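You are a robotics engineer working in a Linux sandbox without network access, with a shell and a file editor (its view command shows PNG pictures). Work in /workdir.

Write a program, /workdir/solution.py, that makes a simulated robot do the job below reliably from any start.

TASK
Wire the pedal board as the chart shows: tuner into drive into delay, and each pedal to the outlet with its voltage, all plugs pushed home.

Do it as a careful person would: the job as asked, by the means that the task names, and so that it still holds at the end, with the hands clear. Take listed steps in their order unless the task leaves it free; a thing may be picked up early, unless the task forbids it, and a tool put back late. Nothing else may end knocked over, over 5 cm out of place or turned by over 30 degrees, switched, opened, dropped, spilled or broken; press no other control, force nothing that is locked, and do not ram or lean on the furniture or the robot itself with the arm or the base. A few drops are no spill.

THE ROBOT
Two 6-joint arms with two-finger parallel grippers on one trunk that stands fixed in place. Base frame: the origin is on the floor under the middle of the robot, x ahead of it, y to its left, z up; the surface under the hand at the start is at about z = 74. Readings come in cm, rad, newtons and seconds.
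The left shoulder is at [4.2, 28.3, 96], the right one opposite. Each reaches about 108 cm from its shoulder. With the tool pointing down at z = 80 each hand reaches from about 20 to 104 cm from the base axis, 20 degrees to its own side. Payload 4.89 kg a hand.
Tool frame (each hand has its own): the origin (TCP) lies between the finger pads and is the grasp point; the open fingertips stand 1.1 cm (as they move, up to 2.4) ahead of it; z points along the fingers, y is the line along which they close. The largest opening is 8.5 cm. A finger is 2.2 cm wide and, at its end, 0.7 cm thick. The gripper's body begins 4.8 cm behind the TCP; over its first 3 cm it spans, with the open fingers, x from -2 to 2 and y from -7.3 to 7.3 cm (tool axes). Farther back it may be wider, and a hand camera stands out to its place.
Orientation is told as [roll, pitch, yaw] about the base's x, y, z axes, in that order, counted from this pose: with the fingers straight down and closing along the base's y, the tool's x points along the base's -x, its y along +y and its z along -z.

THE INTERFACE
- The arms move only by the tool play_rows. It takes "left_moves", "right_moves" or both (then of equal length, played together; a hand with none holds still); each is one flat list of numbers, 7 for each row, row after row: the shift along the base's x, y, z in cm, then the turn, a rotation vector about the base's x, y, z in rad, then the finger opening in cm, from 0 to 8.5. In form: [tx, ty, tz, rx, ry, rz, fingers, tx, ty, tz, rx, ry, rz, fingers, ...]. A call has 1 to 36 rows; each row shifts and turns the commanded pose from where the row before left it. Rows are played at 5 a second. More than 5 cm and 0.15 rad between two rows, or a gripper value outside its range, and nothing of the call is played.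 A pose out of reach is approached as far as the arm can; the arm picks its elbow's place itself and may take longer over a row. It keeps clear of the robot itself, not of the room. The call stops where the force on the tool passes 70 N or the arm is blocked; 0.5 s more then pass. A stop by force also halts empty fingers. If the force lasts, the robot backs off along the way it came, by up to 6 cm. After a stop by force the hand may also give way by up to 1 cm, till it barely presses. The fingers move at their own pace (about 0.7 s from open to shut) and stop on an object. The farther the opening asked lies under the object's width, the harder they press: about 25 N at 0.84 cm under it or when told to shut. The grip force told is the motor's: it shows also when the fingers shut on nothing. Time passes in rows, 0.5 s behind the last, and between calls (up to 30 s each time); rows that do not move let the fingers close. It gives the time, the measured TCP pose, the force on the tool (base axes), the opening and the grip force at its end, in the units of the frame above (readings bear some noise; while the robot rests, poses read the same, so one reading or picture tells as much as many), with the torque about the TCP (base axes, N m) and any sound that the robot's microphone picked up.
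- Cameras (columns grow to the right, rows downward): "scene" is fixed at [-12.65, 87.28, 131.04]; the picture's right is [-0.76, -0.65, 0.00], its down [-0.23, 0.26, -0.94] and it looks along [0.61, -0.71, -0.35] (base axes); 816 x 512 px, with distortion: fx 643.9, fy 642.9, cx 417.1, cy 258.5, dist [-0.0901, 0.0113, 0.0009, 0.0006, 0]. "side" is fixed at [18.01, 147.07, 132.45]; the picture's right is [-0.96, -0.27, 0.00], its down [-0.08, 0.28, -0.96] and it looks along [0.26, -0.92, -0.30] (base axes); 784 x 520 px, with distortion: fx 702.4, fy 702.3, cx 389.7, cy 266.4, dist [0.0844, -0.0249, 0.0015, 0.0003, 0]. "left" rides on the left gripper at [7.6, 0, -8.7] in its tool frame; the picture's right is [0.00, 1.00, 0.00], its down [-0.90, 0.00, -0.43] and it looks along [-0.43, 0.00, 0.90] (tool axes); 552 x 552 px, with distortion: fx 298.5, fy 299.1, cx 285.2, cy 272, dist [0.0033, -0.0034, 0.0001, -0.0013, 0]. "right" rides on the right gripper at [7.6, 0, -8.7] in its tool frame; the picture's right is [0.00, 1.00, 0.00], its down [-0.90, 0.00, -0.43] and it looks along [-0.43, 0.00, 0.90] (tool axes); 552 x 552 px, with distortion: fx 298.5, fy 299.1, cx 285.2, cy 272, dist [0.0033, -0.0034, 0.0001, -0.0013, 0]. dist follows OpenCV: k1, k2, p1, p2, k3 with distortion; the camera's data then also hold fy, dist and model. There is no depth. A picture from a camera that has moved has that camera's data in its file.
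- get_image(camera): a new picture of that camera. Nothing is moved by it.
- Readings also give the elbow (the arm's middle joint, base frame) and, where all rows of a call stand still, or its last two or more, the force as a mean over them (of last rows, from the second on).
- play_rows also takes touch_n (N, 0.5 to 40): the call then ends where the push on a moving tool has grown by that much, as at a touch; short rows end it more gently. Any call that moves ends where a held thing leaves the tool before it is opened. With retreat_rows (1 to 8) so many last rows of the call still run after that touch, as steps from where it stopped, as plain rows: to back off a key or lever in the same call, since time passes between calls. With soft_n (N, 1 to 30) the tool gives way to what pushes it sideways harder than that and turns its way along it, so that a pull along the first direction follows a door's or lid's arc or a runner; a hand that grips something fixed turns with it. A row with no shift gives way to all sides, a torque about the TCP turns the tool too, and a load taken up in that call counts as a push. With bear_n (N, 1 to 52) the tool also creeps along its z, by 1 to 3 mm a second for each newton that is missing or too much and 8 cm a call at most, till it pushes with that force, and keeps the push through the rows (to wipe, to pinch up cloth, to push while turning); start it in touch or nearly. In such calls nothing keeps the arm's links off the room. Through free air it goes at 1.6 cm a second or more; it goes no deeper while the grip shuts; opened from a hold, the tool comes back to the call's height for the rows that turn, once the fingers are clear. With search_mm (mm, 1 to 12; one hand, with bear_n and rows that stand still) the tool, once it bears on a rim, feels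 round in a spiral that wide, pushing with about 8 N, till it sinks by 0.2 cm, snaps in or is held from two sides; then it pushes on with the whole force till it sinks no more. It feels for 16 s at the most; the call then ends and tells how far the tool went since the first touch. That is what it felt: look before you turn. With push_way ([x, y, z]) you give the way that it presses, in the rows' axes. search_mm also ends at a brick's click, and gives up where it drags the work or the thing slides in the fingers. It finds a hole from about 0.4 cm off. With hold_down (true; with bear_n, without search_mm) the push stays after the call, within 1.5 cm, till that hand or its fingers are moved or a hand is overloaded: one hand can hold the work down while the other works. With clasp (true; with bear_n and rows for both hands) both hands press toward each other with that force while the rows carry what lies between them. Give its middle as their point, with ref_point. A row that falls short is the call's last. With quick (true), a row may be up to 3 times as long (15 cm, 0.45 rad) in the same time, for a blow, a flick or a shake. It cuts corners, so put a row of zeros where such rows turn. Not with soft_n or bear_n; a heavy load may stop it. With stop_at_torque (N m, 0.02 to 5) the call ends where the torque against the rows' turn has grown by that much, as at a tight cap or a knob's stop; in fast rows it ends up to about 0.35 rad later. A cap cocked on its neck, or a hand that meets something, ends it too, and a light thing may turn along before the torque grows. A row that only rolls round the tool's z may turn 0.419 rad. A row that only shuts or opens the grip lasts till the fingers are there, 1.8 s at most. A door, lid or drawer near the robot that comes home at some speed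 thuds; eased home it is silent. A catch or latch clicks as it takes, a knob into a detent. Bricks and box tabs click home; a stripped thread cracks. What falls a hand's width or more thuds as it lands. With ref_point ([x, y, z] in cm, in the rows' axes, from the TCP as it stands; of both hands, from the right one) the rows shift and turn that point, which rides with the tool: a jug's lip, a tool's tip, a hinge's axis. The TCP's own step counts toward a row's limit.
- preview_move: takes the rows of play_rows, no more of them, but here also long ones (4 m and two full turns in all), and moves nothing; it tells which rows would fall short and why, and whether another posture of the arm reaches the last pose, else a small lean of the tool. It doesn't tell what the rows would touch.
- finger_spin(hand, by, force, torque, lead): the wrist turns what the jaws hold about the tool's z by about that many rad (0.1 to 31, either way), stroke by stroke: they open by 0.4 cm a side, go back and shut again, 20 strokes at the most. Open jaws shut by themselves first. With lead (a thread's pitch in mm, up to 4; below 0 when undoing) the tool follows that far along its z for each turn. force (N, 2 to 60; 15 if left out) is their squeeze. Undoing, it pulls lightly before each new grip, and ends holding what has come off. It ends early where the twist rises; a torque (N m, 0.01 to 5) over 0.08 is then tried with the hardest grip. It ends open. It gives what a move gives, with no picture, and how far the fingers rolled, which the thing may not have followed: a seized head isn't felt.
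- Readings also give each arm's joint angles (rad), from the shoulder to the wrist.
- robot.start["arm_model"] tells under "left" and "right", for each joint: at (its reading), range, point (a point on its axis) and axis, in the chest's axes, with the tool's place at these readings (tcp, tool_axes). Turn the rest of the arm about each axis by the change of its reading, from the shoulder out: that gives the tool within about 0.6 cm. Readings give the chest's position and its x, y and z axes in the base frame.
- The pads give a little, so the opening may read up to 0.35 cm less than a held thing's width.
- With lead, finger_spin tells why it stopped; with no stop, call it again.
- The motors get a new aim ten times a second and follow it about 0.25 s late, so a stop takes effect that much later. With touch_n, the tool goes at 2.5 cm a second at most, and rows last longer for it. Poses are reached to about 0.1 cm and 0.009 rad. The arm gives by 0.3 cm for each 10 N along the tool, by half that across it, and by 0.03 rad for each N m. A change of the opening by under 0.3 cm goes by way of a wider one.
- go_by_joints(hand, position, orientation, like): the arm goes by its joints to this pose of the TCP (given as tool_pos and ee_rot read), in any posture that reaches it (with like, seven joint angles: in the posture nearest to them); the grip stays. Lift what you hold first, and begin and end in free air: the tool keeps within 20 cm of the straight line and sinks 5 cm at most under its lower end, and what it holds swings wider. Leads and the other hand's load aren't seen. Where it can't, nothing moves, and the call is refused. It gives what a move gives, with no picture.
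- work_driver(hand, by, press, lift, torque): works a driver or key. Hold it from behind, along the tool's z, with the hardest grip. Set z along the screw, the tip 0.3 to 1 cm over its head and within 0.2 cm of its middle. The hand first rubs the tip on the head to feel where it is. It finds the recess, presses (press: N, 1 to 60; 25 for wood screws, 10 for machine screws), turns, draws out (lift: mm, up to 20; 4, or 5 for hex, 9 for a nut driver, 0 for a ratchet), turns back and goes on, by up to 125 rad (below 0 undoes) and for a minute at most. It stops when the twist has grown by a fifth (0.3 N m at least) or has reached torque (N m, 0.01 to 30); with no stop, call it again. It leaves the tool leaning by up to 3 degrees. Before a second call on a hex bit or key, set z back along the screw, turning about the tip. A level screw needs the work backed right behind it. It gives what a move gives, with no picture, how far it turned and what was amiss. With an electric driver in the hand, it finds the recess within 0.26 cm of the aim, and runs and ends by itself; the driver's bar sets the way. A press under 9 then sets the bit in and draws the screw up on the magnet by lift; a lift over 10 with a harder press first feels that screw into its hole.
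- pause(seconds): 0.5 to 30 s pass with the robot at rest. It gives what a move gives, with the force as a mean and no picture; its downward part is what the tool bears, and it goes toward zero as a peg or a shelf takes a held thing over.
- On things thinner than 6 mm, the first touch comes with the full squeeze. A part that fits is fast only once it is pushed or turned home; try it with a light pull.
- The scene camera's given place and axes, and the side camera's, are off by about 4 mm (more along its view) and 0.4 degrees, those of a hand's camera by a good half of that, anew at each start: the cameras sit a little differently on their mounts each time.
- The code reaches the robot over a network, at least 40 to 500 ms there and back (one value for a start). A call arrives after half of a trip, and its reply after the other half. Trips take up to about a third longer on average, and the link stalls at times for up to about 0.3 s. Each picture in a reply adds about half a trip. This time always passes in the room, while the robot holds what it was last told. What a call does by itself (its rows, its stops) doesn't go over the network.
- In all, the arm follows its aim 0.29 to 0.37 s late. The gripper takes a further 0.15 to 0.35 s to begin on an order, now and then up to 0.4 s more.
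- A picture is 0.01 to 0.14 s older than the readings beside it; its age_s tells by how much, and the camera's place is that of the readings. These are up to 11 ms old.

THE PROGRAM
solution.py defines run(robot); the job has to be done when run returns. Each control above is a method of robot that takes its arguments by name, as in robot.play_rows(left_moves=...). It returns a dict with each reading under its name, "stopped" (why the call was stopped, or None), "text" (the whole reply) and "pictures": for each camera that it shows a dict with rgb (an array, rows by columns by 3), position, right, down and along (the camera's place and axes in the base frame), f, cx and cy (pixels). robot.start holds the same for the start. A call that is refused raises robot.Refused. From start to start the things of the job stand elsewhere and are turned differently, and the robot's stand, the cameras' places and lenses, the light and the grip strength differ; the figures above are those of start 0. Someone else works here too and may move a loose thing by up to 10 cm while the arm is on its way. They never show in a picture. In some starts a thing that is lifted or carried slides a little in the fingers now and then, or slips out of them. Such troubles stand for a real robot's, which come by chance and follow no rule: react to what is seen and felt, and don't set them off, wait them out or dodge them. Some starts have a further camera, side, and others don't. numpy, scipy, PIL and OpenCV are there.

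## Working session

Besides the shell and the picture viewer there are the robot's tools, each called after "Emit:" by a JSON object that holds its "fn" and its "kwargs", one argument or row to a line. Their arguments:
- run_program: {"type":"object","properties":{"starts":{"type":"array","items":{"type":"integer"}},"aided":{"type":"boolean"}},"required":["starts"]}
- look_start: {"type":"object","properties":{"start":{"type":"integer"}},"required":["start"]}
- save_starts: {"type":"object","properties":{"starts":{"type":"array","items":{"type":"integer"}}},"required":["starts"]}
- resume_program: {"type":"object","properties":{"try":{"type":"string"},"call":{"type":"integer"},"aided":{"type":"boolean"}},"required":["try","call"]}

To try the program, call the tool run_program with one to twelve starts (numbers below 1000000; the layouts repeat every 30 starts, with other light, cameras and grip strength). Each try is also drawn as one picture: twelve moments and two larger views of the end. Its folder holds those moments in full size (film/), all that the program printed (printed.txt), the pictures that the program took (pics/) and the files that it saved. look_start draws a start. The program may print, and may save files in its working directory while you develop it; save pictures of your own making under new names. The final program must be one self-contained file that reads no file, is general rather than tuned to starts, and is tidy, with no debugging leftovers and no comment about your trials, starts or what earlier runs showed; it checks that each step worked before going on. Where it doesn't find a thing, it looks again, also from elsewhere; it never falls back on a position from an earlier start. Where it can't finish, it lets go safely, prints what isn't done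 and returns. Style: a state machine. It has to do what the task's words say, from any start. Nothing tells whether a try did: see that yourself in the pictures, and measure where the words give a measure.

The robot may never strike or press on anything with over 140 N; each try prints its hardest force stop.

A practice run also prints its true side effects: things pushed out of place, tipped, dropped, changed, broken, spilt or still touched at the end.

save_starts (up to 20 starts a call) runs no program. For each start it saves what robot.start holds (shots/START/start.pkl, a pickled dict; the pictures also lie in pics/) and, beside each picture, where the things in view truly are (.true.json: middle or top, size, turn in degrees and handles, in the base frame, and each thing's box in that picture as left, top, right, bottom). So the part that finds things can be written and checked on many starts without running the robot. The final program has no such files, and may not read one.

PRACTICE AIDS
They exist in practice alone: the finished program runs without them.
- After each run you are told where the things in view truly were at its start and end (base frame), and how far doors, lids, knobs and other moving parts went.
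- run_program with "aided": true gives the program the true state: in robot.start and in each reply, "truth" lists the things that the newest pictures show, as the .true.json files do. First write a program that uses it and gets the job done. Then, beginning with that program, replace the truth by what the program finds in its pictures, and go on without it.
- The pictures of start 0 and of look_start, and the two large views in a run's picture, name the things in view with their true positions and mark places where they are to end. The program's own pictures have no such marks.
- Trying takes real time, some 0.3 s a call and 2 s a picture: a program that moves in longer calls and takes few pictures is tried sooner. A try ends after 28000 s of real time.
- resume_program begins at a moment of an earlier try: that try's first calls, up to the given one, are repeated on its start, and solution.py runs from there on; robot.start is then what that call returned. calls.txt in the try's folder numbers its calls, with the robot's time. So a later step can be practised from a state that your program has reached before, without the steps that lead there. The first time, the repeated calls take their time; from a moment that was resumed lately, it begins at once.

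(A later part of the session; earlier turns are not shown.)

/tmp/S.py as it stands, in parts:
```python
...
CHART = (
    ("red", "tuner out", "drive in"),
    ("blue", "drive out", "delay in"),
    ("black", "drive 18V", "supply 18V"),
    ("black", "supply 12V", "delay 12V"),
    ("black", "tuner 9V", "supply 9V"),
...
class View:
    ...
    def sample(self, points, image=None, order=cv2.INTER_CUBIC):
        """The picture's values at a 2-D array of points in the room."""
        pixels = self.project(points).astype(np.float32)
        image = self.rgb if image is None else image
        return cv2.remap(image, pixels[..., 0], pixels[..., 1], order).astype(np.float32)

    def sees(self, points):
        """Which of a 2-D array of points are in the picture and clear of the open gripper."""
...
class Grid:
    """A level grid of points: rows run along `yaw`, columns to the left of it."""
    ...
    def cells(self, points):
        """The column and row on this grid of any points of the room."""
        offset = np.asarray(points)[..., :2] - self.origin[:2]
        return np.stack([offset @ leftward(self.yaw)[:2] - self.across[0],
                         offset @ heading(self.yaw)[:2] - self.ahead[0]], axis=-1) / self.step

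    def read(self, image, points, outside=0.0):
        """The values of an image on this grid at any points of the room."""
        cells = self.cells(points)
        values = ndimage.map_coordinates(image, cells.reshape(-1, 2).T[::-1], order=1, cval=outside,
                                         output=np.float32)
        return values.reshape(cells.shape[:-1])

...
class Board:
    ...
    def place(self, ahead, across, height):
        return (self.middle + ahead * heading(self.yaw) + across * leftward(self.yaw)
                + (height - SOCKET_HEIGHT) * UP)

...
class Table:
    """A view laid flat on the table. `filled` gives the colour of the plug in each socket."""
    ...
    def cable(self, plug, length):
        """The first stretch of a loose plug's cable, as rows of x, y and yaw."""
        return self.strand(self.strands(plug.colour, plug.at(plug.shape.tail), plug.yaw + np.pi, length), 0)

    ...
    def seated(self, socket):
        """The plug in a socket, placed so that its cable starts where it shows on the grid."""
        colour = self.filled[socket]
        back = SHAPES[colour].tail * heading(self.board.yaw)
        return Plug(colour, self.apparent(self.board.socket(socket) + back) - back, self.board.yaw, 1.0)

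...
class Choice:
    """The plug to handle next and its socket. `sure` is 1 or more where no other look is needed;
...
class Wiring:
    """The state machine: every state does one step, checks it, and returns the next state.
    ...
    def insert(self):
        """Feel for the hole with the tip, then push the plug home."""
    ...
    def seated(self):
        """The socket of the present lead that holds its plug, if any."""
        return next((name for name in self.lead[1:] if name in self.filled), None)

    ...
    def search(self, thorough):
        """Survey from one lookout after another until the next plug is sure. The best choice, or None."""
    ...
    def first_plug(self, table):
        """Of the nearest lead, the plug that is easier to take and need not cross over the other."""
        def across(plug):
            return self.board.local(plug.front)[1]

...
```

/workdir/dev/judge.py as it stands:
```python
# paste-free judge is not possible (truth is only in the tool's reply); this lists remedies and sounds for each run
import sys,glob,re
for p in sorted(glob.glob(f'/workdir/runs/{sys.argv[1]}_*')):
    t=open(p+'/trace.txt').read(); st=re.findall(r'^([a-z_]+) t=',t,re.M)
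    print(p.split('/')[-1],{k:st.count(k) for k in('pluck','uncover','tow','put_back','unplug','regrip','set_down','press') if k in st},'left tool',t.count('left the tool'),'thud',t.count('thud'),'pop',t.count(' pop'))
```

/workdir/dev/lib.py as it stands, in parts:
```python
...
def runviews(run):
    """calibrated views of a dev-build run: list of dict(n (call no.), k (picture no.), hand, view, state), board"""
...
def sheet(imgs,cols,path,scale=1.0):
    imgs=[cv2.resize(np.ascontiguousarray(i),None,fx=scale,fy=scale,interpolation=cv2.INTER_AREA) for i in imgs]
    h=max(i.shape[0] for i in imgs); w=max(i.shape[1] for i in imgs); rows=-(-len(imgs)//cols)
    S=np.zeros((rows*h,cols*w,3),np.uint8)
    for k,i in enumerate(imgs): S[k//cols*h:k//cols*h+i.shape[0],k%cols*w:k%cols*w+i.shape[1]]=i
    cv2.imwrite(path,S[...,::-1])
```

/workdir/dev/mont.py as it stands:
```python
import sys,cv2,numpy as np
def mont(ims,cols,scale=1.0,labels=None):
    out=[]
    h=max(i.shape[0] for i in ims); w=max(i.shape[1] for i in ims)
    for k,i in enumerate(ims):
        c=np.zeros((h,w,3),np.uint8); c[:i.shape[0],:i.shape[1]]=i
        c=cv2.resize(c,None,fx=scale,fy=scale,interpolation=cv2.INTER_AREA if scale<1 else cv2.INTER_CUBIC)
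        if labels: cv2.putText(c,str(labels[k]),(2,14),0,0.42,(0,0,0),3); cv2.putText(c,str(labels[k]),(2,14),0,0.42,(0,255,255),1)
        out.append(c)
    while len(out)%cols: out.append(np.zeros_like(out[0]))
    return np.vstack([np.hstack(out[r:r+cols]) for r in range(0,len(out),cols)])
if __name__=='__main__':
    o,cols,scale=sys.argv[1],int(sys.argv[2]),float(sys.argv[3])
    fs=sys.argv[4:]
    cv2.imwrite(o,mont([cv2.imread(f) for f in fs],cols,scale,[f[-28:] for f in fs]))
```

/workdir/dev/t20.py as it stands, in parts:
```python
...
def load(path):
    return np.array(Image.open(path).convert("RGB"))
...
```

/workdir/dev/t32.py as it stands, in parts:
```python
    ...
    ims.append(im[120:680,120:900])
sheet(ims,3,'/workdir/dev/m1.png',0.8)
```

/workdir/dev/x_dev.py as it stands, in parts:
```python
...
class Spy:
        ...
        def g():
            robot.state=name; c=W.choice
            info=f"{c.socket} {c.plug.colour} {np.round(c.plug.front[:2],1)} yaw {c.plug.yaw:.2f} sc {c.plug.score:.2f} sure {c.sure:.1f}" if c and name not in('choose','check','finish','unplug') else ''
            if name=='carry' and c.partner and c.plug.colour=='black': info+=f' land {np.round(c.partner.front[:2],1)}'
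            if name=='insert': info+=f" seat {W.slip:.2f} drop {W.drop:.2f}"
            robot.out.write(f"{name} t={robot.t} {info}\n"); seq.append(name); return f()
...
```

```bash
cd /workdir && sed -n 368,400p dev/parts/d_job.py; cat dev/t33.py; echo; cat dev/t34.py; echo; cat dev/t30.py; echo; dev/tr.sh 025_start173; ls /tmp/ident.pkl; nproc
```

```text
    # Choosing ----------------------------------------------------------------------------------

    def next_lead(self):
        """The first lead that isn't done, or None. One that keeps failing waits for those of other colours."""
        firsts = {}
        for lead in CHART:
            if self.empty(lead):
                firsts.setdefault(lead[0], lead)
        return min((lead for lead in firsts.values() if self.tries[lead] < MAX_TRIES),
                   key=lambda lead: self.tries[lead] > MAX_TRIES // 2, default=None)

    def empty(self, lead):
        return [name for name in lead[1:] if name not in self.filled]

    def seated(self):
        """The socket of the present lead that holds its plug, if any."""
        return next((name for name in self.lead[1:] if name in self.filled), None)

    def reopen(self, socket):
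        """No longer count the plug in a socket as home, and choose it."""
        plug = Plug(self.filled.pop(socket), self.board.socket(socket), self.board.yaw)
        return Choice(plug, socket, table=self.survey)

    def middle(self):
        """The place along the board between the present lead's sockets."""
        return np.mean([SOCKETS[name] for name in self.lead[1:]])

    def search(self, thorough):
        """Survey from one lookout after another until the next plug is sure. The best choice, or None."""
        centre, outward = self.centres.get(self.lead, self.middle()), np.sign(self.middle())
        lookouts = [(ahead, centre + outward * aside, higher) for ahead, aside, higher in LOOKOUTS]
        best, visited = None, []
import sys; sys.path.insert(0,'/workdir/dev')
from lib import *
import re
from multiprocessing import Pool
cols={n:l[0] for l in CHART for n in l[1:]}
def cases(r):
    L=open(f'/workdir/runs/{r}/trace.txt').read().split('\n'); filled=[]; out=[]; land=None; state=None; fresh=False; done=None
    for i,l in enumerate(L):
        if l.startswith('## ') and l.strip().endswith(': home'):
            n=l[3:].split(':')[0]
            if n not in filled:
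                filled.append(n); lead=next(x for x in CHART if n in x)
                done=lead if lead[0]=='black' and all(m in filled for m in lead[1:]) else None
        elif l and l[0] not in ' #':
            state=l.split()[0]
            if state=='carry' and 'land' in l: land=np.array(re.search(r'land \[(.*?)\]',l).group(1).split(),float); fresh=True
            if state in('inspect',): fresh=False; done=None
            if state=='check': break
        elif ' pic ' in l and state=='choose':
            k=int(re.search(r'#(\d+)',l).group(1)); half=[x for x in CHART if x[0]=='black' and sum(m in filled for m in x[1:])==1]
            nx=next((m for m in L[i:] if m.startswith('inspect')),None); took=np.array(re.search(r'\[(.*?)\]',nx).group(1).split(),float) if nx else None
            if half: out.append(dict(run=r,k=k,kind='second',filled=list(filled),lead=half[0],land=land if fresh else None,took=took))
            elif done: out.append(dict(run=r,k=k,kind='done',filled=list(filled),lead=done))
    return out
def one(r):
    V,b=runviews(r); out=cases(r)
    for c in out:
        T=Table(V[c['k']-1]['view'],b,{n:cols[n] for n in c['filled']})
        if c['kind']=='done':
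            a,z=(T.seated(n) for n in c['lead'][1:]); c['fit']=[round(float(T.links(p,[q])[0][0]),2) for p,q in((a,z),(z,a))]
            c['cam']=b.local(T.view.position)[1]
        else:
            s=next(n for n in c['lead'][1:] if n in c['filled']); c['spare']=sum(l[0]=='black' and not any(n in c['filled'] for n in l[1:]) for l in CHART)
            p,cab,c['sure']=T.partner(s,c['spare']); c['plug']=p
            ends=[T.seated(s),*T.loose['black'][:7]]
            if p.score:
                F=np.array([[f for f,_ in T.links(e,ends)] for e in ends]); F=np.maximum(F,F.T); j=[i for i,e in enumerate(ends) if e is p][0]
                c['fit']=F[0,j]; c['rival']=max([F[j,i] for i in range(1,len(ends)) if i!=j]+[0]); c['rival0']=max([F[0,i] for i in range(1,len(ends)) if i!=j]+[0])
    return out
if __name__=='__main__':
    runs=[os.path.basename(p) for p in sorted(glob.glob('/workdir/runs/0[12][0-9]_*')) if os.path.basename(p)[:3] in('017','021','022','023','025') and os.path.exists(p+'/cal.pkl')]
    with Pool(4) as P: R=sum(P.map(one,runs,1),[])
    pickle.dump(R,open('/tmp/ident.pkl','wb'))

import sys; sys.path.insert(0,'/workdir/dev')
from lib import *
R=pickle.load(open('/tmp/ident.pkl','rb'))
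S=[c for c in R if c['kind']=='second']; print(len(S),np.round(np.percentile([c.get('fit',0) for c in S],[2,5,10,25,50,75]),2))
for c in S:
    if c.get('fit',0)<0.9 or c.get('rival',0)>0.7 or c.get('rival0',0)>0.7 or c['sure']<2:
        print(c['run'],c['k'],c['lead'][1],'spare',c['spare'],'sure %.1f fit %.2f rival %.2f %.2f sc %.2f'%(c['sure'],c.get('fit',0),c.get('rival',0),c.get('rival0',0),c['plug'].score),'land',None if c['land'] is None else np.round(c['plug'].front[:2]-c['land'],1))
D=[c for c in R if c['kind']=='done']; print(len(D),np.round(np.percentile([max(c['fit']) for c in D],[2,5,10,25,50,75]),2))
for c in D:
    if max(c['fit'])<0.88: print(c['run'],c['k'],c['lead'][1],c['fit'],round(c['cam']))

import glob,re,os,numpy as np
rows=[]
for p in sorted(glob.glob('/workdir/runs/0[12][0-9]_*/trace.txt')):
    r=p.split('/')[-2]
    if r[:3] not in('017','019','020','021','022','023','025'): continue
    L=[l for l in open(p).read().split('\n') if l and not l.startswith('   ')]
    for i,l in enumerate(L):
        if l.startswith('carry') and 'land' in l:
            land=np.array(re.search(r'land \[(.*?)\]',l).group(1).split(),float); sock=' '.join(l.split()[2:4])
            nxt=L[i+1:i+9]
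            if len(nxt)<6 or not(nxt[0].startswith('insert') and nxt[2].startswith('## ') and nxt[4].startswith('inspect')): continue
            m=nxt[4]; xy=np.array(re.search(r'\[(.*?)\]',m).group(1).split(),float); yaw=float(re.search(r'yaw (\S+)',m).group(1)); sure=float(m.split()[-1])
            side=np.sign(yaw); rows.append((r,sock,xy[0]-land[0],side*(xy[1]-land[1]),abs(yaw),sure,nxt[5].split()[0],land))
for v,S in (('v2',[x for x in rows if x[0]<'019']),('v3+',[x for x in rows if x[0]>='019'])):
    a=np.array([x[2:6] for x in S]); print(v,len(S)); print(np.round(np.percentile(a,[1,5,25,50,75,95,99],axis=0),1))
for x in rows:
    if x[5]<3.3 or x[6]!='grasp': print(x[0],x[1],np.round(x[2:6],1),x[6],x[7])

 | find_board t=0  #1 #2 #3 #4 | find_sockets t=4.9  #5 | measure_sockets t=10.0  #6 #7 #8 #9 #10 #11 #12 #13
choose t=40.1  #14 | inspect  drive in red [69.1 2.6] yaw 0.17 sc 0.94 sure 1.0 #15 | grasp | carry #16 | insert seat -0.10 drop 1.73 snap | release | ## drive in: home
choose t=79.5  #17 | inspect  tuner out red [67.8 13.6] yaw 0.57 sc 0.90 sure 4.9 #18 | grasp | carry #19 | insert seat 0.03 drop 1.79 snap | release | ## tuner out: home
choose t=118.5  #20 | inspect  delay in blue [ 67. -17.5] yaw 0.27 sc 1.01 sure 1.0 #21 | pluck | set_down
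choose t=153.0  #22 | inspect  drive out blue [64.5 -8.2] yaw 0.29 sc 0.90 sure 1.0 #23 | pluck | set_down
choose t=185.7  #24 | inspect  drive out blue [71.9 -3.1] yaw 0.06 sc 0.87 sure 1.0 #25 | grasp | carry #26 | insert seat 0.02 drop 1.73 snap | release | ## drive out: home
choose t=221.2  #27 | inspect  delay in blue [ 70. -22.3] yaw -0.59 sc 0.94 sure 4.9 #28 | pluck | set_down STOP
choose t=252.8  #29 | inspect  delay in blue [ 70. -22.6] yaw -0.50 sc 0.88 sure 4.8 #30 | tow #31
choose t=281.9  #32 | inspect  delay in blue [ 73.9 -23.6] yaw -0.47 sc 0.81 sure 4.4 #33 | pluck | set_down
choose t=312.2  #34 | inspect  delay in blue [ 71.3 -27.5] yaw -0.57 sc 0.85 sure 4.5 #35 | tow #36
choose t=339.9  #37 | inspect  delay in blue [ 71.7 -30.3] yaw -0.73 sc 0.88 sure 4.8 #38 | grasp | carry #39 | insert seat -0.06 drop 2.02 snap | release | ## delay in: home
choose t=380.1  #40 | inspect  drive 18V black [73.9 -7.6] yaw 0.63 sc 1.04 sure 1.0 #41 | grasp | lay_out | carry land [ 70.4 -33.2] #42 | insert seat -0.15 drop 1.85 snap | release | ## drive 18V: home
choose t=476.9  #43 | inspect  supply 18V black [ 70.3 -36.3] yaw -1.51 sc 0.94 sure 1.1 #44 | tow #45
choose t=507.6  #46 | inspect  supply 18V black [ 79.6 -28.7] yaw 0.23 sc 0.98 sure 1.7 #47 | tow #48
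choose t=535.7  #49 #50 #51 #52 | inspect  supply 18V black [ 75.2 -30.4] yaw -0.98 sc 0.86 sure 0.6 #53 | tow #54 STOP
choose t=579.3  #55 | inspect  supply 18V black [ 79.5 -28.6] yaw 0.23 sc 1.01 sure 1.4 #56 | grasp | carry #57 | insert seat -0.25 drop 1.88 snap | release | ## supply 18V: home
choose t=621.9  #58 | inspect  delay 12V black [ 74.2 -28.4] yaw -0.97 sc 0.97 sure 1.0 #59 | grasp | lay_out STOP | put_back
choose t=674.9  #60 | inspect  delay 12V black [ 75.3 -30.1] yaw -0.59 sc 1.00 sure 1.0 #61 | grasp | lay_out STOP | put_back
choose t=727.3  #62 | inspect  delay 12V black [ 71.6 -30.5] yaw -2.08 sc 1.00 sure 1.0 #63 | grasp | lay_out | carry land [ 69.4 -43. ] #64 | insert seat -0.01 drop 1.96 snap | release | ## supply 12V: home
choose t=819.1  | check t=819.1  #65 #66 #67 #68 | verify t=831.5 drive 18V black [81.5 -1.2] yaw -0.00 sc 0.00 sure 1.0 #69 #70 | press t=835.8 drive 18V black [81.5 -1.2] yaw -0.00 sc 0.00 sure 1.0 | release | verify t=853.1 drive 18V black [81.5 -1.2] yaw -0.00 sc 0.00 sure 1.0 #71 #72
choose t=858.9  #73 #74 | inspect  drive 18V black [ 71.1 -44.7] yaw -0.94 sc 0.95 sure 3.6 #75 | grasp | carry #76 | insert seat -0.21 drop 1.90 snap | release | ## drive 18V: home
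choose t=919.4  #77 #78 #79 | inspect  delay 12V black [76.7 8.2] yaw 0.27 sc 0.83 sure 1.2 #80 | tow #81 STOP
choose t=965.4  #82 #83 #84 #85 | inspect  delay 12V black [ 68.1 -24.6] yaw -1.93 sc 0.95 sure 1.5 #86 | grasp | carry #87 | insert seat -0.07 drop 1.90 snap | release | ## delay 12V: home
choose t=1021.6  #88 | inspect  tuner 9V black [74.1 17.4] yaw 0.29 sc 1.01 sure 1.0 #89 | grasp | lay_out | carry land [ 58.5 -10.9] #90 | insert seat -0.06 drop 1.93 snap | release | ## tuner 9V: home
choose t=1124.9  #91 | inspect  supply 9V black [59.5 -9.4] yaw -1.30 sc 1.04 sure 4.8 #92 | grasp | carry #93 | insert seat -0.01 drop 1.86 snap | release | ## supply 9V: home
choose t=1166.9  | check t=1166.9  #94 #95 #96 #97 | verify t=1178.1 supply 12V black [ 81.5 -14. ] yaw -0.00 sc 0.00 sure 1.0 #98 | press t=1182.8 supply 12V black [ 81.5 -14. ] yaw -0.00 sc 0.00 sure 1.0 STOP | release | verify t=1208.2 supply 12V black [ 81.5 -14. ] yaw -0.00 sc 0.00 sure 1.0 #99 | ## supply 12V: home
choose t=1210.3  | check t=1210.3  #100 #101 #102 #103 | verify t=1223.1 drive 18V black [81.5 -1.2] yaw -0.00 sc 0.00 sure 1.0 #104 #105 | press t=1228.5 drive 18V black [81.4 -1.2] yaw -0.00 sc 0.00 sure 1.0 | release | verify t=1255.0 drive 18V black [81.4 -1.2] yaw -0.00 sc 0.00 sure 1.0 #106 | ## drive 18V: home
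choose t=1258.7  | check t=1258.7  #107 #108 #109 #110 | finish t=1271.1  | ## All ten plugs are home.
/tmp/ident.pkl
2
```

```bash
cd /workdir && python3 dev/t30.py; python3 dev/t34.py; grep -c '^unplug' runs/0[12][0-9]_*/trace.txt | grep -v ':0'
```

```text
v2 24
[[-4.  -6.5  1.   1. ]
 [-4.  -5.4  1.1  1.8]
 [-3.3 -3.8  1.1  3.7]
 [-2.8 -2.4  1.2  3.8]
 [-2.2 -1.   1.4  4.6]
 [-1.3  0.8  1.6  4.8]
 [-0.7  1.7  1.8  4.9]]
v3+ 123
[[-2.7 -6.7  0.8  1.1]
 [-1.1 -4.2  1.1  2.4]
 [-0.2 -2.   1.2  3.6]
 [ 0.3 -1.1  1.2  3.8]
 [ 0.8  0.3  1.3  4.5]
 [ 1.6  2.6  1.5  4.8]
 [ 2.9  4.   1.7  4.9]]
017_start100 supply 18V [-0.6 -2.8  1.3  0.9] grasp [47.5 11. ]
017_start53 drive 18V [-3.5  2.   1.3  1.5] uncover [ 70.5 -34.2]
019_start33 supply 9V [ 0.  -0.4  1.2  3.1] grasp [59.4 31. ]
021_start122 supply 9V [ 0.3 -1.7  1.2  2.4] grasp [64.4 31. ]
021_start128 drive 18V [-0.1  1.4  1.3  2.7] grasp [ 46.5 -14.2]
021_start128 supply 12V [ 1.1 -4.5  1.1  2.6] grasp [ 53.5 -33. ]
021_start130 supply 18V [ 1.7 -1.7  1.2  0.9] grasp [47.5 11. ]
022_start40 drive 18V [-2.7  3.6  1.3  1.7] grasp [ 57.5 -22.2]
022_start42 drive 18V [1.3 0.2 1.2 2.8] grasp [ 65.5 -27.2]
022_start42 supply 12V [ 0.1 -1.7  1.3  3.2] grasp [ 64.5 -41. ]
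023_start26 drive 18V [ 1.4 -8.   0.8  2.4] grasp [53.5 -9.2]
023_start53 drive 18V [ 0.4 -1.8  1.6  1.3] tow [ 62.5 -33.2]
025_start162 drive 18V [ 1.2 -0.6  1.2  2.9] grasp [ 65.4 -27.2]
025_start162 supply 12V [-0.2 -6.9  1.1  3.2] grasp [ 64.4 -41. ]
025_start162 supply 9V [0.3 4.1 1.4 3. ] grasp [64.5 26. ]
025_start163 drive 18V [ 1.1 -1.2  1.1  2.4] grasp [64.5 -9.2]
025_start167 supply 18V [ 1.3 -0.9  1.3  2.5] grasp [62.5 11. ]
025_start167 supply 12V [ 0.4 -1.   1.2  2.8] grasp [ 75.5 -34. ]
025_start168 drive 18V [0.3 0.6 1.3 3. ] grasp [ 61.4 -17.2]
025_start168 supply 12V [ 0.4 -5.6  1.   2.9] grasp [ 70.4 -39. ]
025_start169 drive 18V [ 2.3 -1.   1.   3.2] grasp [ 64.5 -25.3]
025_start169 supply 12V [ 0.8 -4.2  1.1  3.2] grasp [ 70.5 -39. ]
025_start173 drive 18V [-0.1  3.1  1.5  1.1] tow [ 70.4 -33.2]
165 [0.66 0.79 0.84 0.92 0.95 0.96]
017_start100 33 drive 18V spare 2 sure 0.8 fit 0.96 rival 0.92 0.89 sc 1.00 land [-0.5 -2.8]
017_start100 34 drive 18V spare 2 sure 0.1 fit 0.00 rival 0.00 0.00 sc 0.00 land [-1.1 -4.3]
017_start100 35 drive 18V spare 2 sure 0.7 fit 0.96 rival 0.91 0.88 sc 0.99 land [-0.5 -2.7]
017_start100 36 drive 18V spare 2 sure 0.9 fit 0.95 rival 0.91 0.88 sc 1.03 land [-0.6 -2.8]
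017_start100 38 drive 18V spare 2 sure 1.3 fit 0.96 rival 0.91 0.85 sc 1.05 land None
017_start53 38 drive 18V spare 2 sure 1.5 fit 0.93 rival 0.89 0.83 sc 0.98 land [-3.5 -2. ]
017_start53 41 drive 18V spare 2 sure 1.7 fit 0.92 rival 0.89 0.80 sc 1.03 land None
021_start122 42 tuner 9V spare 0 sure 2.4 fit 0.94 rival 0.91 0.75 sc 1.04 land [ 0.3 -1.7]
021_start128 30 drive 18V spare 2 sure 2.7 fit 0.82 rival 0.00 0.00 sc 1.03 land [-0.1 -1.4]
021_start128 36 supply 12V spare 1 sure 2.6 fit 0.81 rival 0.24 0.00 sc 1.01 land [1.1 4.5]
021_start130 29 drive 18V spare 2 sure 0.8 fit 0.96 rival 0.92 0.89 sc 1.01 land [ 1.8 -1.8]
021_start130 30 drive 18V spare 2 sure 0.1 fit 0.00 rival 0.00 0.00 sc 0.00 land [ 1.2 -3.1]
021_start130 31 drive 18V spare 2 sure 0.4 fit 0.96 rival 0.91 0.88 sc 1.00 land [ 1.8 -1.6]
021_start130 32 drive 18V spare 2 sure 0.9 fit 0.95 rival 0.91 0.86 sc 1.02 land [ 1.7 -1.7]
021_start130 34 drive 18V spare 2 sure 0.6 fit 0.95 rival 0.94 0.90 sc 1.04 land None
021_start130 35 drive 18V spare 2 sure 0.7 fit 0.95 rival 0.90 0.90 sc 0.99 land None
021_start130 36 drive 18V spare 2 sure 0.5 fit 0.90 rival 0.91 0.87 sc 0.88 land None
021_start130 37 drive 18V spare 2 sure 2.4 fit 0.82 rival 0.00 0.00 sc 0.83 land None
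022_start36 47 drive 18V spare 2 sure 1.1 fit 0.96 rival 0.91 0.89 sc 0.92 land None
022_start36 50 drive 18V spare 2 sure 3.1 fit 0.88 rival 0.00 0.00 sc 0.99 land None
022_start40 62 drive 18V spare 2 sure 1.7 fit 0.92 rival 0.87 0.83 sc 1.02 land [-2.7 -3.6]
022_start40 77 tuner 9V spare 0 sure 3.8 fit 0.84 rival 0.00 0.00 sc 0.99 land [-0.5  0.7]
022_start42 56 drive 18V spare 2 sure 2.8 fit 0.84 rival 0.00 0.00 sc 1.02 land [ 1.3 -0.2]
022_start42 58 drive 18V spare 2 sure 0.9 fit 0.93 rival 0.00 0.82 sc 0.92 land None
022_start42 59 drive 18V spare 2 sure 0.9 fit 0.94 rival 0.00 0.82 sc 0.80 land None
022_start42 60 drive 18V spare 2 sure 0.7 fit 0.62 rival 0.00 0.00 sc 0.83 land None
022_start42 61 drive 18V spare 2 sure 1.9 fit 0.74 rival 0.00 0.64 sc 0.93 land None
022_start42 64 drive 18V spare 2 sure 3.0 fit 0.87 rival 0.00 0.00 sc 1.03 land None
022_start42 71 supply 12V spare 1 sure 3.2 fit 0.89 rival 0.00 0.00 sc 1.01 land [0.1 1.7]
023_start26 54 drive 18V spare 2 sure 2.4 fit 0.79 rival 0.00 0.00 sc 1.02 land [1.4 8. ]
023_start34 75 tuner 9V spare 0 sure 3.9 fit 0.85 rival 0.00 0.00 sc 1.02 land [-2.6  4.5]
023_start48 54 tuner 9V spare 0 sure 4.3 fit 0.90 rival 0.00 0.00 sc 1.01 land [-0.1 -1.7]
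023_start53 57 drive 18V spare 2 sure 1.3 fit 0.95 rival 0.86 0.89 sc 1.00 land [0.4 1.8]
025_start162 29 drive 18V spare 2 sure 2.9 fit 0.84 rival 0.00 0.00 sc 1.01 land [1.2 0.6]
025_start162 36 supply 12V spare 1 sure 3.2 fit 0.88 rival 0.00 0.00 sc 1.01 land [-0.2  6.9]
025_start162 42 tuner 9V spare 0 sure 3.0 fit 0.74 rival 0.00 0.00 sc 0.98 land [0.3 4.1]
025_start163 28 drive 18V spare 2 sure 2.4 fit 0.79 rival 0.00 0.00 sc 1.01 land [1.1 1.2]
025_start163 40 tuner 9V spare 0 sure 3.4 fit 0.79 rival 0.00 0.00 sc 0.98 land [ 0.2 -2.5]
025_start167 27 drive 18V spare 2 sure 0.1 fit 0.00 rival 0.00 0.00 sc 0.00 land [ 0.9 -1.7]
025_start167 28 drive 18V spare 2 sure 2.5 fit 0.80 rival 0.00 0.00 sc 0.94 land [ 1.3 -0.9]
025_start167 34 supply 12V spare 1 sure 2.8 fit 0.83 rival 0.00 0.00 sc 1.02 land [0.4 1. ]
025_start168 27 drive 18V spare 2 sure 3.0 fit 0.86 rival 0.00 0.00 sc 1.02 land [ 0.3 -0.6]
025_start168 33 supply 12V spare 1 sure 2.9 fit 0.85 rival 0.00 0.00 sc 0.99 land [0.4 5.6]
025_start169 27 drive 18V spare 2 sure 3.2 fit 0.89 rival 0.00 0.00 sc 1.02 land [2.3 1. ]
025_start169 33 supply 12V spare 1 sure 3.2 fit 0.88 rival 0.00 0.00 sc 1.01 land [0.8 4.2]
025_start169 39 tuner 9V spare 0 sure 3.9 fit 0.85 rival 0.00 0.00 sc 1.01 land [0.1 2.3]
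025_start173 43 drive 18V spare 2 sure 1.1 fit 0.94 rival 0.90 0.88 sc 0.94 land [-0.1 -3.1]
025_start173 46 drive 18V spare 2 sure 1.7 fit 0.84 rival 0.98 0.00 sc 0.98 land None
025_start173 49 drive 18V spare 2 sure 0.6 fit 0.93 rival 0.96 0.85 sc 0.90 land None
025_start173 50 drive 18V spare 2 sure 0.3 fit 0.94 rival 0.96 0.84 sc 0.83 land None
025_start173 51 drive 18V spare 2 sure 0.2 fit 0.89 rival 0.96 0.89 sc 0.75 land None
025_start173 52 drive 18V spare 2 sure 0.6 fit 0.93 rival 0.94 0.85 sc 0.86 land None
025_start173 55 drive 18V spare 2 sure 1.4 fit 0.82 rival 0.97 0.00 sc 1.01 land None
113 [0.   0.   0.   0.85 0.92 0.93]
017_start53 44 drive 18V [0.79, 0.82] -13
017_start98 37 supply 12V [0.0, 0.0] 27
021_start122 39 supply 12V [0.0, 0.0] 29
021_start123 31 drive 18V [0.0, 0.0] -40
021_start123 38 supply 12V [0.0, 0.0] 40
021_start127 32 drive 18V [0.85, 0.86] -12
021_start128 33 drive 18V [0.7, 0.7] -13
021_start128 39 supply 12V [0.85, 0.85] 8
021_start128 40 supply 12V [0.86, 0.84] 14
021_start130 46 supply 12V [0.87, 0.86] 8
021_start130 47 supply 12V [0.0, 0.0] 26
021_start131 37 supply 12V [0.0, 0.0] 42
022_start32 57 supply 12V [0.0, 0.0] 29
022_start40 65 drive 18V [0.75, 0.76] -13
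022_start40 66 drive 18V [0.53, 0.61] -25
022_start40 73 supply 12V [0.0, 0.0] 26
022_start40 74 supply 12V [0.69, 0.7] 16
022_start42 67 drive 18V [0.85, 0.85] -13
022_start42 68 drive 18V [0.78, 0.8] -27
022_start42 75 supply 12V [0.0, 0.0] 35
022_start42 76 supply 12V [0.0, 0.0] 26
022_start42 77 supply 12V [0.0, 0.0] 20
023_start26 57 drive 18V [0.84, 0.84] -13
023_start34 50 drive 18V [0.84, 0.85] -12
023_start34 68 supply 12V [0.0, 0.0] 25
023_start34 69 supply 12V [0.0, 0.0] 26
023_start34 70 supply 12V [0.85, 0.86] 4
023_start38 50 supply 12V [0.86, 0.86] 8
025_start162 32 drive 18V [0.79, 0.79] -13
025_start162 33 drive 18V [0.76, 0.76] -27
025_start165 43 supply 12V [0.0, 0.0] 37
025_start167 31 drive 18V [0.86, 0.86] -12
025_start167 38 supply 12V [0.0, 0.0] 31
025_start168 30 drive 18V [0.77, 0.78] -12
025_start168 36 supply 12V [0.87, 0.86] 8
025_start169 30 drive 18V [0.84, 0.83] -13
025_start170 37 supply 12V [0.0, 0.0] 36
025_start173 58 drive 18V [0.0, 0.0] -12
runs/019_start30/trace.txt:1
runs/019_start31/trace.txt:1
runs/019_start33/trace.txt:1
runs/019_start35/trace.txt:1
runs/019_start40/trace.txt:1
runs/019_start44/trace.txt:1
runs/020_start32/trace.txt:1
runs/020_start34/trace.txt:1
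runs/020_start36/trace.txt:1
runs/020_start39/trace.txt:1
```

```bash
cd /workdir && cat > dev/t35.py <<'EOF'
import sys; sys.path.insert(0,'/workdir/dev')
from lib import *
import re
cols={n:l[0] for l in CHART for n in l[1:]}
def layouts(r):
    """for each lay_out right after a grasp: survey picture no., filled, plug xy, landing"""
    L=open(f'/workdir/runs/{r}/trace.txt').read().split('\n'); filled=[]; out=[]; ks=[]; state=None
    for i,l in enumerate(L):
        if l.startswith('## ') and l.strip().endswith(': home'):
            n=l[3:].split(':')[0]
            if n not in filled: filled.append(n)
        elif l and l[0] not in ' #':
            state=l.split()[0]
            if state=='choose': ks=[]
            if state=='lay_out': xy=np.array(re.search(r'\[(.*?)\]',l).group(1).split(),float)
            if state=='carry' and 'land' in l and ks:
                nxt=next(m for m in L[i+1:] if m.startswith('choose')); j=L.index(nxt,i); after=next((int(re.search(r'#(\d+)',m).group(1)) for m in L[j:] if ' pic ' in m),None)
                out.append(dict(run=r,ks=ks,filled=list(filled),xy=xy,land=np.array(re.search(r'land \[(.*?)\]',l).group(1).split(),float),socket=' '.join(l.split()[2:4]),after=after))
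        elif ' pic ' in l and state=='choose': ks.append(int(re.search(r'#(\d+)',l).group(1)))
    return out
if __name__=='__main__':
    ims=[]
    for r in sys.argv[1:]:
        V,b=runviews(r); c=layouts(r)[0]
        for k in (c['ks'][-1],c['after']):
            v=V[k-1]['view']; g=Grid(b.place(0,0,0.6),b.yaw,(-34,6),(-48,48),0.12)
            im=np.uint8(np.clip(v.sample(g.points),0,255)*v.sees(g.points)[...,None]).copy()
            cv2.circle(im,tuple(np.int32(g.cells(c['land']))),6,(0,255,0),2); cv2.circle(im,tuple(np.int32(g.cells(c['xy']))),6,(255,255,0),2)
            ims.append(im[::-1,::-1])
    sheet(ims,2,'/workdir/dev/m1.png')
EOF
python3 dev/t35.py 025_start173 021_start130 022_start40 021_start122
```

```text
(no output)
```

View /workdir/dev/m1.png

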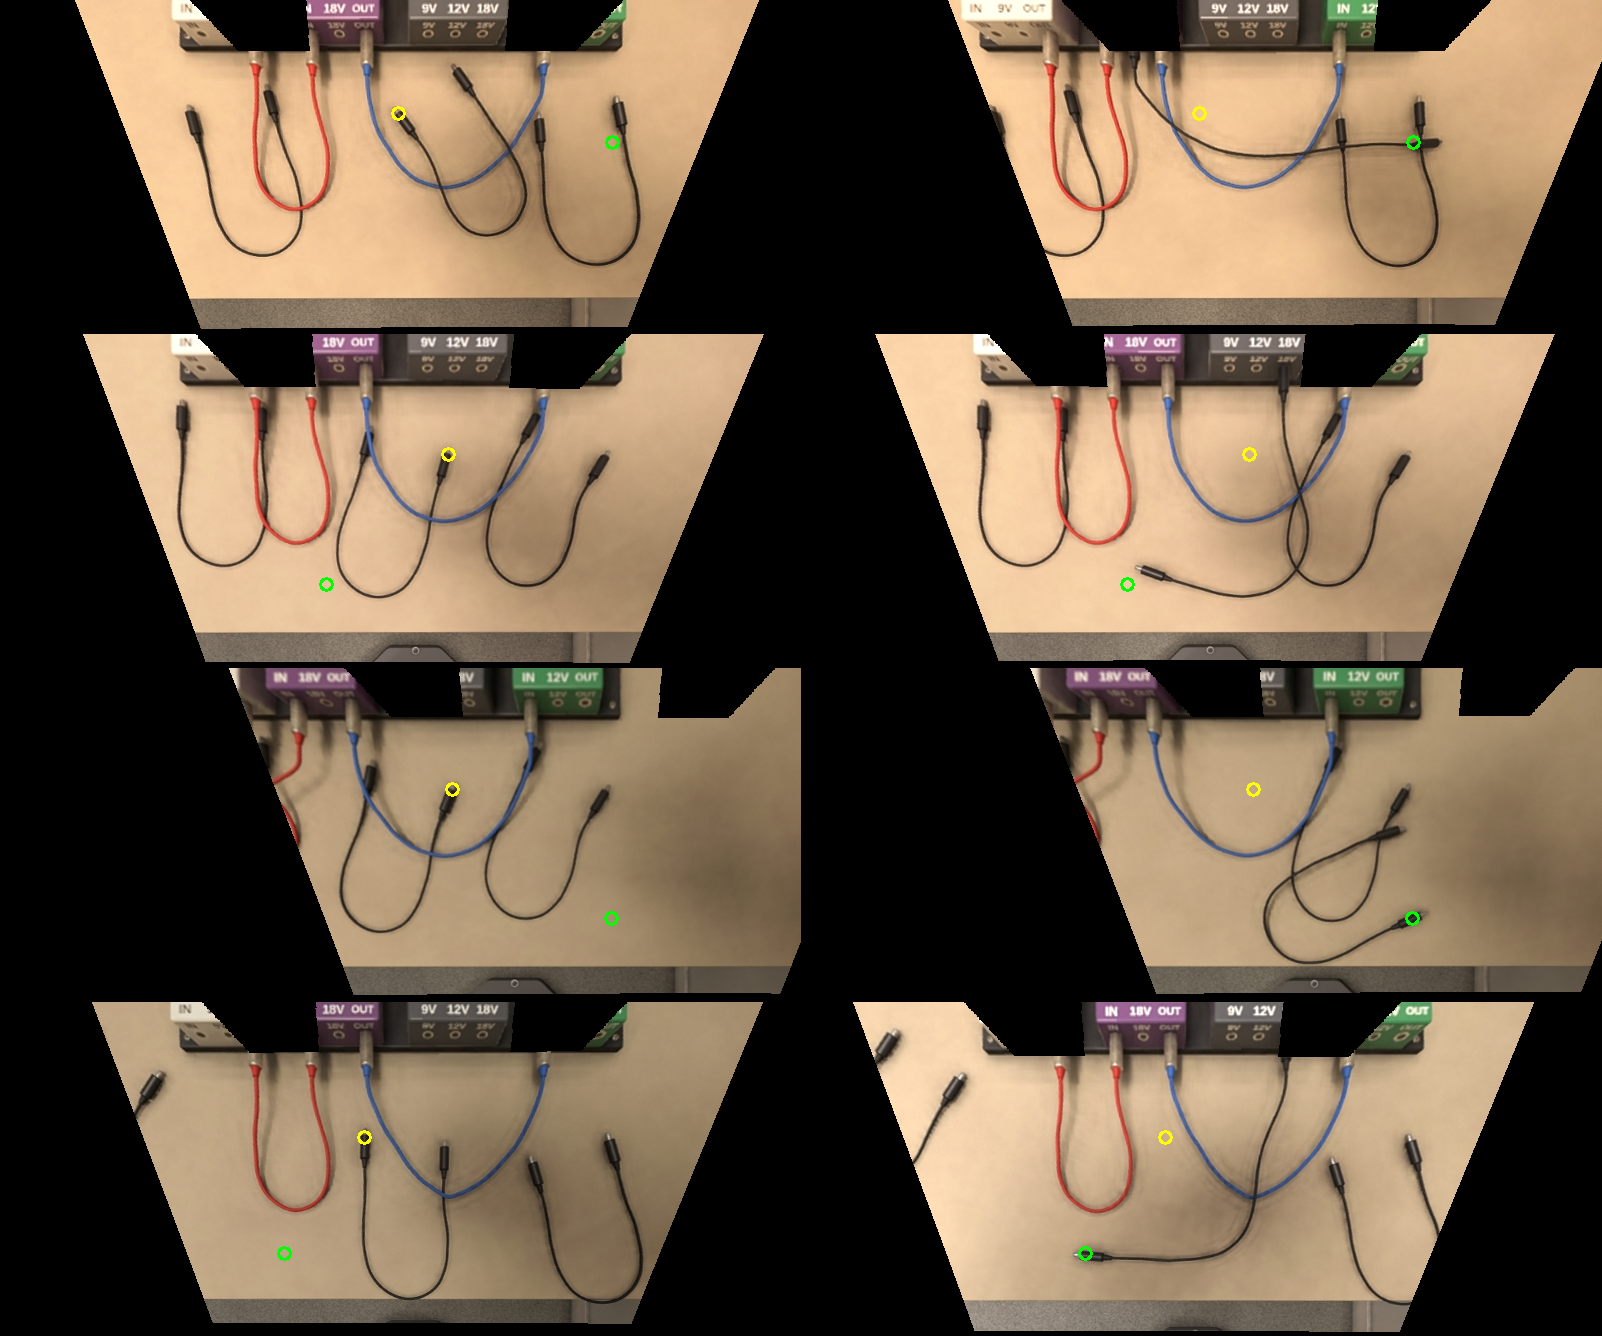

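```bash
cd /workdir && grep -A3 '^lay_out' runs/025_start173/trace.txt | head -8; for c in black red blue; do echo $c tow $(cat runs/02[15]_*/trace.txt | grep "^tow" | grep -c $c) pluck $(cat runs/02[15]_*/trace.txt | grep "^pluck" | grep -c $c) grasp $(cat runs/02[15]_*/trace.txt | grep "^grasp" | grep -c $c); done; grep "^tow.*black" runs/02[1235]_*/trace.txt; python3 dev/judge.py 025; python3 dev/judge.py 021
```

```text
lay_out t=401.1 drive 18V black [73.9 -7.5] yaw 0.65 sc 1.05 sure 1.0
   173 r [72.2, -29.57, 124.78] 0.00 F[0.1, 0.4, 0.2] w1.09  
   174 r [73.37, -1.75, 83.66] 0.00 F[-0.1, 0.2, -0.4] w1.09  
   175 r [73.41, -0.73, 81.97] 0.00 F[-0.1, 0.3, 0.2] w1.09  
--
lay_out t=641.3 delay 12V black [ 74.3 -28.4] yaw -0.92 sc 1.04 sure 1.0
   248 r [71.23, -26.98, 106.24] -0.39 F[1.3, 3.5, -3.9] w1.15  stopped in row 17 (right hand): the force on the tool changed by as much as was asked; the commanded pose now lies on the row's line, as far along as the tool got
put_back t=655.5 supply 12V black [ 74.3 -28.4] yaw -0.92 sc 1.04 sure 1.0
black tow 4 pluck 0 grasp 149
red tow 0 pluck 3 grasp 52
blue tow 10 pluck 7 grasp 58
runs/022_start36/trace.txt:tow t=607.1 supply 18V black [ 65.6 -19.7] yaw -0.60 sc 0.92 sure 1.1
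runs/022_start42/trace.txt:tow t=639.9 supply 18V black [ 57.2 -19.5] yaw -1.39 sc 0.93 sure 1.9
runs/023_start34/trace.txt:tow t=739.8 delay 12V black [ 76.3 -32.2] yaw -0.20 sc 0.84 sure 1.0
runs/023_start34/trace.txt:tow t=765.1 delay 12V black [ 76.2 -32.2] yaw -0.20 sc 0.84 sure 1.0
runs/023_start34/trace.txt:tow t=789.9 supply 12V black [ 73.9 -30.9] yaw 0.63 sc 0.90 sure 1.0
runs/023_start51/trace.txt:tow t=893.9 supply 12V black [ 70.4 -36.1] yaw -0.62 sc 0.96 sure 1.0
runs/023_start51/trace.txt:tow t=919.6 delay 12V black [ 63.4 -38.8] yaw -1.24 sc 0.98 sure 1.0
runs/023_start51/trace.txt:tow t=946.4 supply 12V black [ 67.7 -30.9] yaw -0.62 sc 0.95 sure 1.0
runs/023_start51/trace.txt:tow t=972.5 delay 12V black [ 58.8 -30.8] yaw -1.21 sc 0.96 sure 1.0
runs/023_start53/trace.txt:tow t=710.5 supply 18V black [ 62.9 -31.4] yaw -1.59 sc 1.00 sure 1.3
runs/025_start173/trace.txt:tow t=487.2 supply 18V black [ 70.3 -36.3] yaw -1.51 sc 0.94 sure 1.1
runs/025_start173/trace.txt:tow t=516.1 supply 18V black [ 79.6 -28.7] yaw 0.23 sc 0.98 sure 1.7
runs/025_start173/trace.txt:tow t=564.6 supply 18V black [ 75.2 -30.4] yaw -0.98 sc 0.86 sure 0.6
runs/025_start173/trace.txt:tow t=936.6 delay 12V black [76.7  8.2] yaw 0.27 sc 0.83 sure 1.2
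025_start162 {'pluck': 1, 'set_down': 1} left tool 0 thud 0 pop 0
025_start163 {} left tool 0 thud 0 pop 0
025_start164 {'pluck': 1, 'put_back': 1, 'set_down': 1} left tool 0 thud 0 pop 0
025_start165 {'regrip': 3, 'set_down': 3} left tool 0 thud 0 pop 0
025_start166 {'regrip': 1, 'set_down': 1, 'press': 2} left tool 0 thud 0 pop 0
025_start167 {'put_back': 1, 'press': 1} left tool 1 thud 1 pop 0
025_start168 {} left tool 0 thud 0 pop 0
025_start169 {} left tool 0 thud 0 pop 0
025_start170 {} left tool 0 thud 0 pop 0
025_start171 {'pluck': 2, 'regrip': 2, 'set_down': 4} left tool 0 thud 0 pop 0
025_start172 {} left tool 0 thud 0 pop 0
025_start173 {'pluck': 4, 'tow': 6, 'put_back': 2, 'set_down': 4, 'press': 3} left tool 0 thud 0 pop 1
021_start120 {} left tool 0 thud 0 pop 0
021_start121 {} left tool 0 thud 0 pop 0
021_start122 {'put_back': 1} left tool 0 thud 0 pop 0
021_start123 {} left tool 0 thud 0 pop 0
021_start124 {} left tool 0 thud 0 pop 0
021_start125 {} left tool 0 thud 0 pop 0
021_start126 {'uncover': 8, 'tow': 8, 'put_back': 1, 'regrip': 3, 'set_down': 3} left tool 1 thud 0 pop 0
021_start127 {'pluck': 1, 'set_down': 1} left tool 0 thud 0 pop 0
021_start128 {'regrip': 1, 'set_down': 1} left tool 0 thud 0 pop 0
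021_start129 {'put_back': 1, 'regrip': 2, 'set_down': 2} left tool 1 thud 1 pop 0
021_start130 {'pluck': 1, 'set_down': 2} left tool 0 thud 0 pop 0
021_start131 {} left tool 0 thud 0 pop 0
```

```bash
cd /workdir && cat > dev/t36.py <<'EOF'
import sys; sys.path.insert(0,'/workdir/dev')
from lib import *
from t35 import layouts, cols
from multiprocessing import Pool
class R: start=pickle.load(open('/workdir/shots/0/start.pkl','rb'))
def one(r):
    V,b=runviews(r); out=[]
    for c in layouts(r):
        W=Wiring(R); W.board=b; W.filled={n:cols[n] for n in c['filled']}; W.lead=next(l for l in CHART if c['socket'] in l)
        if W.seated(): continue
        best=None
        for k in c['ks']:
            T=Table(V[k-1]['view'],b,W.filled); ch=W.first_plug(T)
            if ch and (not best or ch.merit>best.merit): best=ch
        if not best: continue
        W.choice=best; W.hand=V[c['ks'][-1]]['hand']; T=best.table
        room=T.room(best.plug,T.cable(best.plug,36),partner=best.partner)
        out.append(dict(c,choice=Choice(best.plug,best.socket,best.sure,None,best.cable,best.partner),hand=W.hand,lead=W.lead,board=b,room=room.astype(np.float16),grid=(T.grid.origin,T.grid.yaw,T.grid.ahead[[0,-1]],T.grid.across[[0,-1]],T.grid.step),loose=T.loose,view=T.view))
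    return out
if __name__=='__main__':
    runs=[os.path.basename(p) for p in sorted(glob.glob('/workdir/runs/02[135]_*')) if os.path.exists(p+'/cal.pkl')]
    with Pool(2) as P: X=sum(P.map(one,runs,1),[])
    pickle.dump(X,open('/tmp/lay.pkl','wb')); print(len(X))
EOF
time python3 dev/t36.py
```

```text
110
real	4m13.525s
user	7m55.371s
sys	0m9.794s
```

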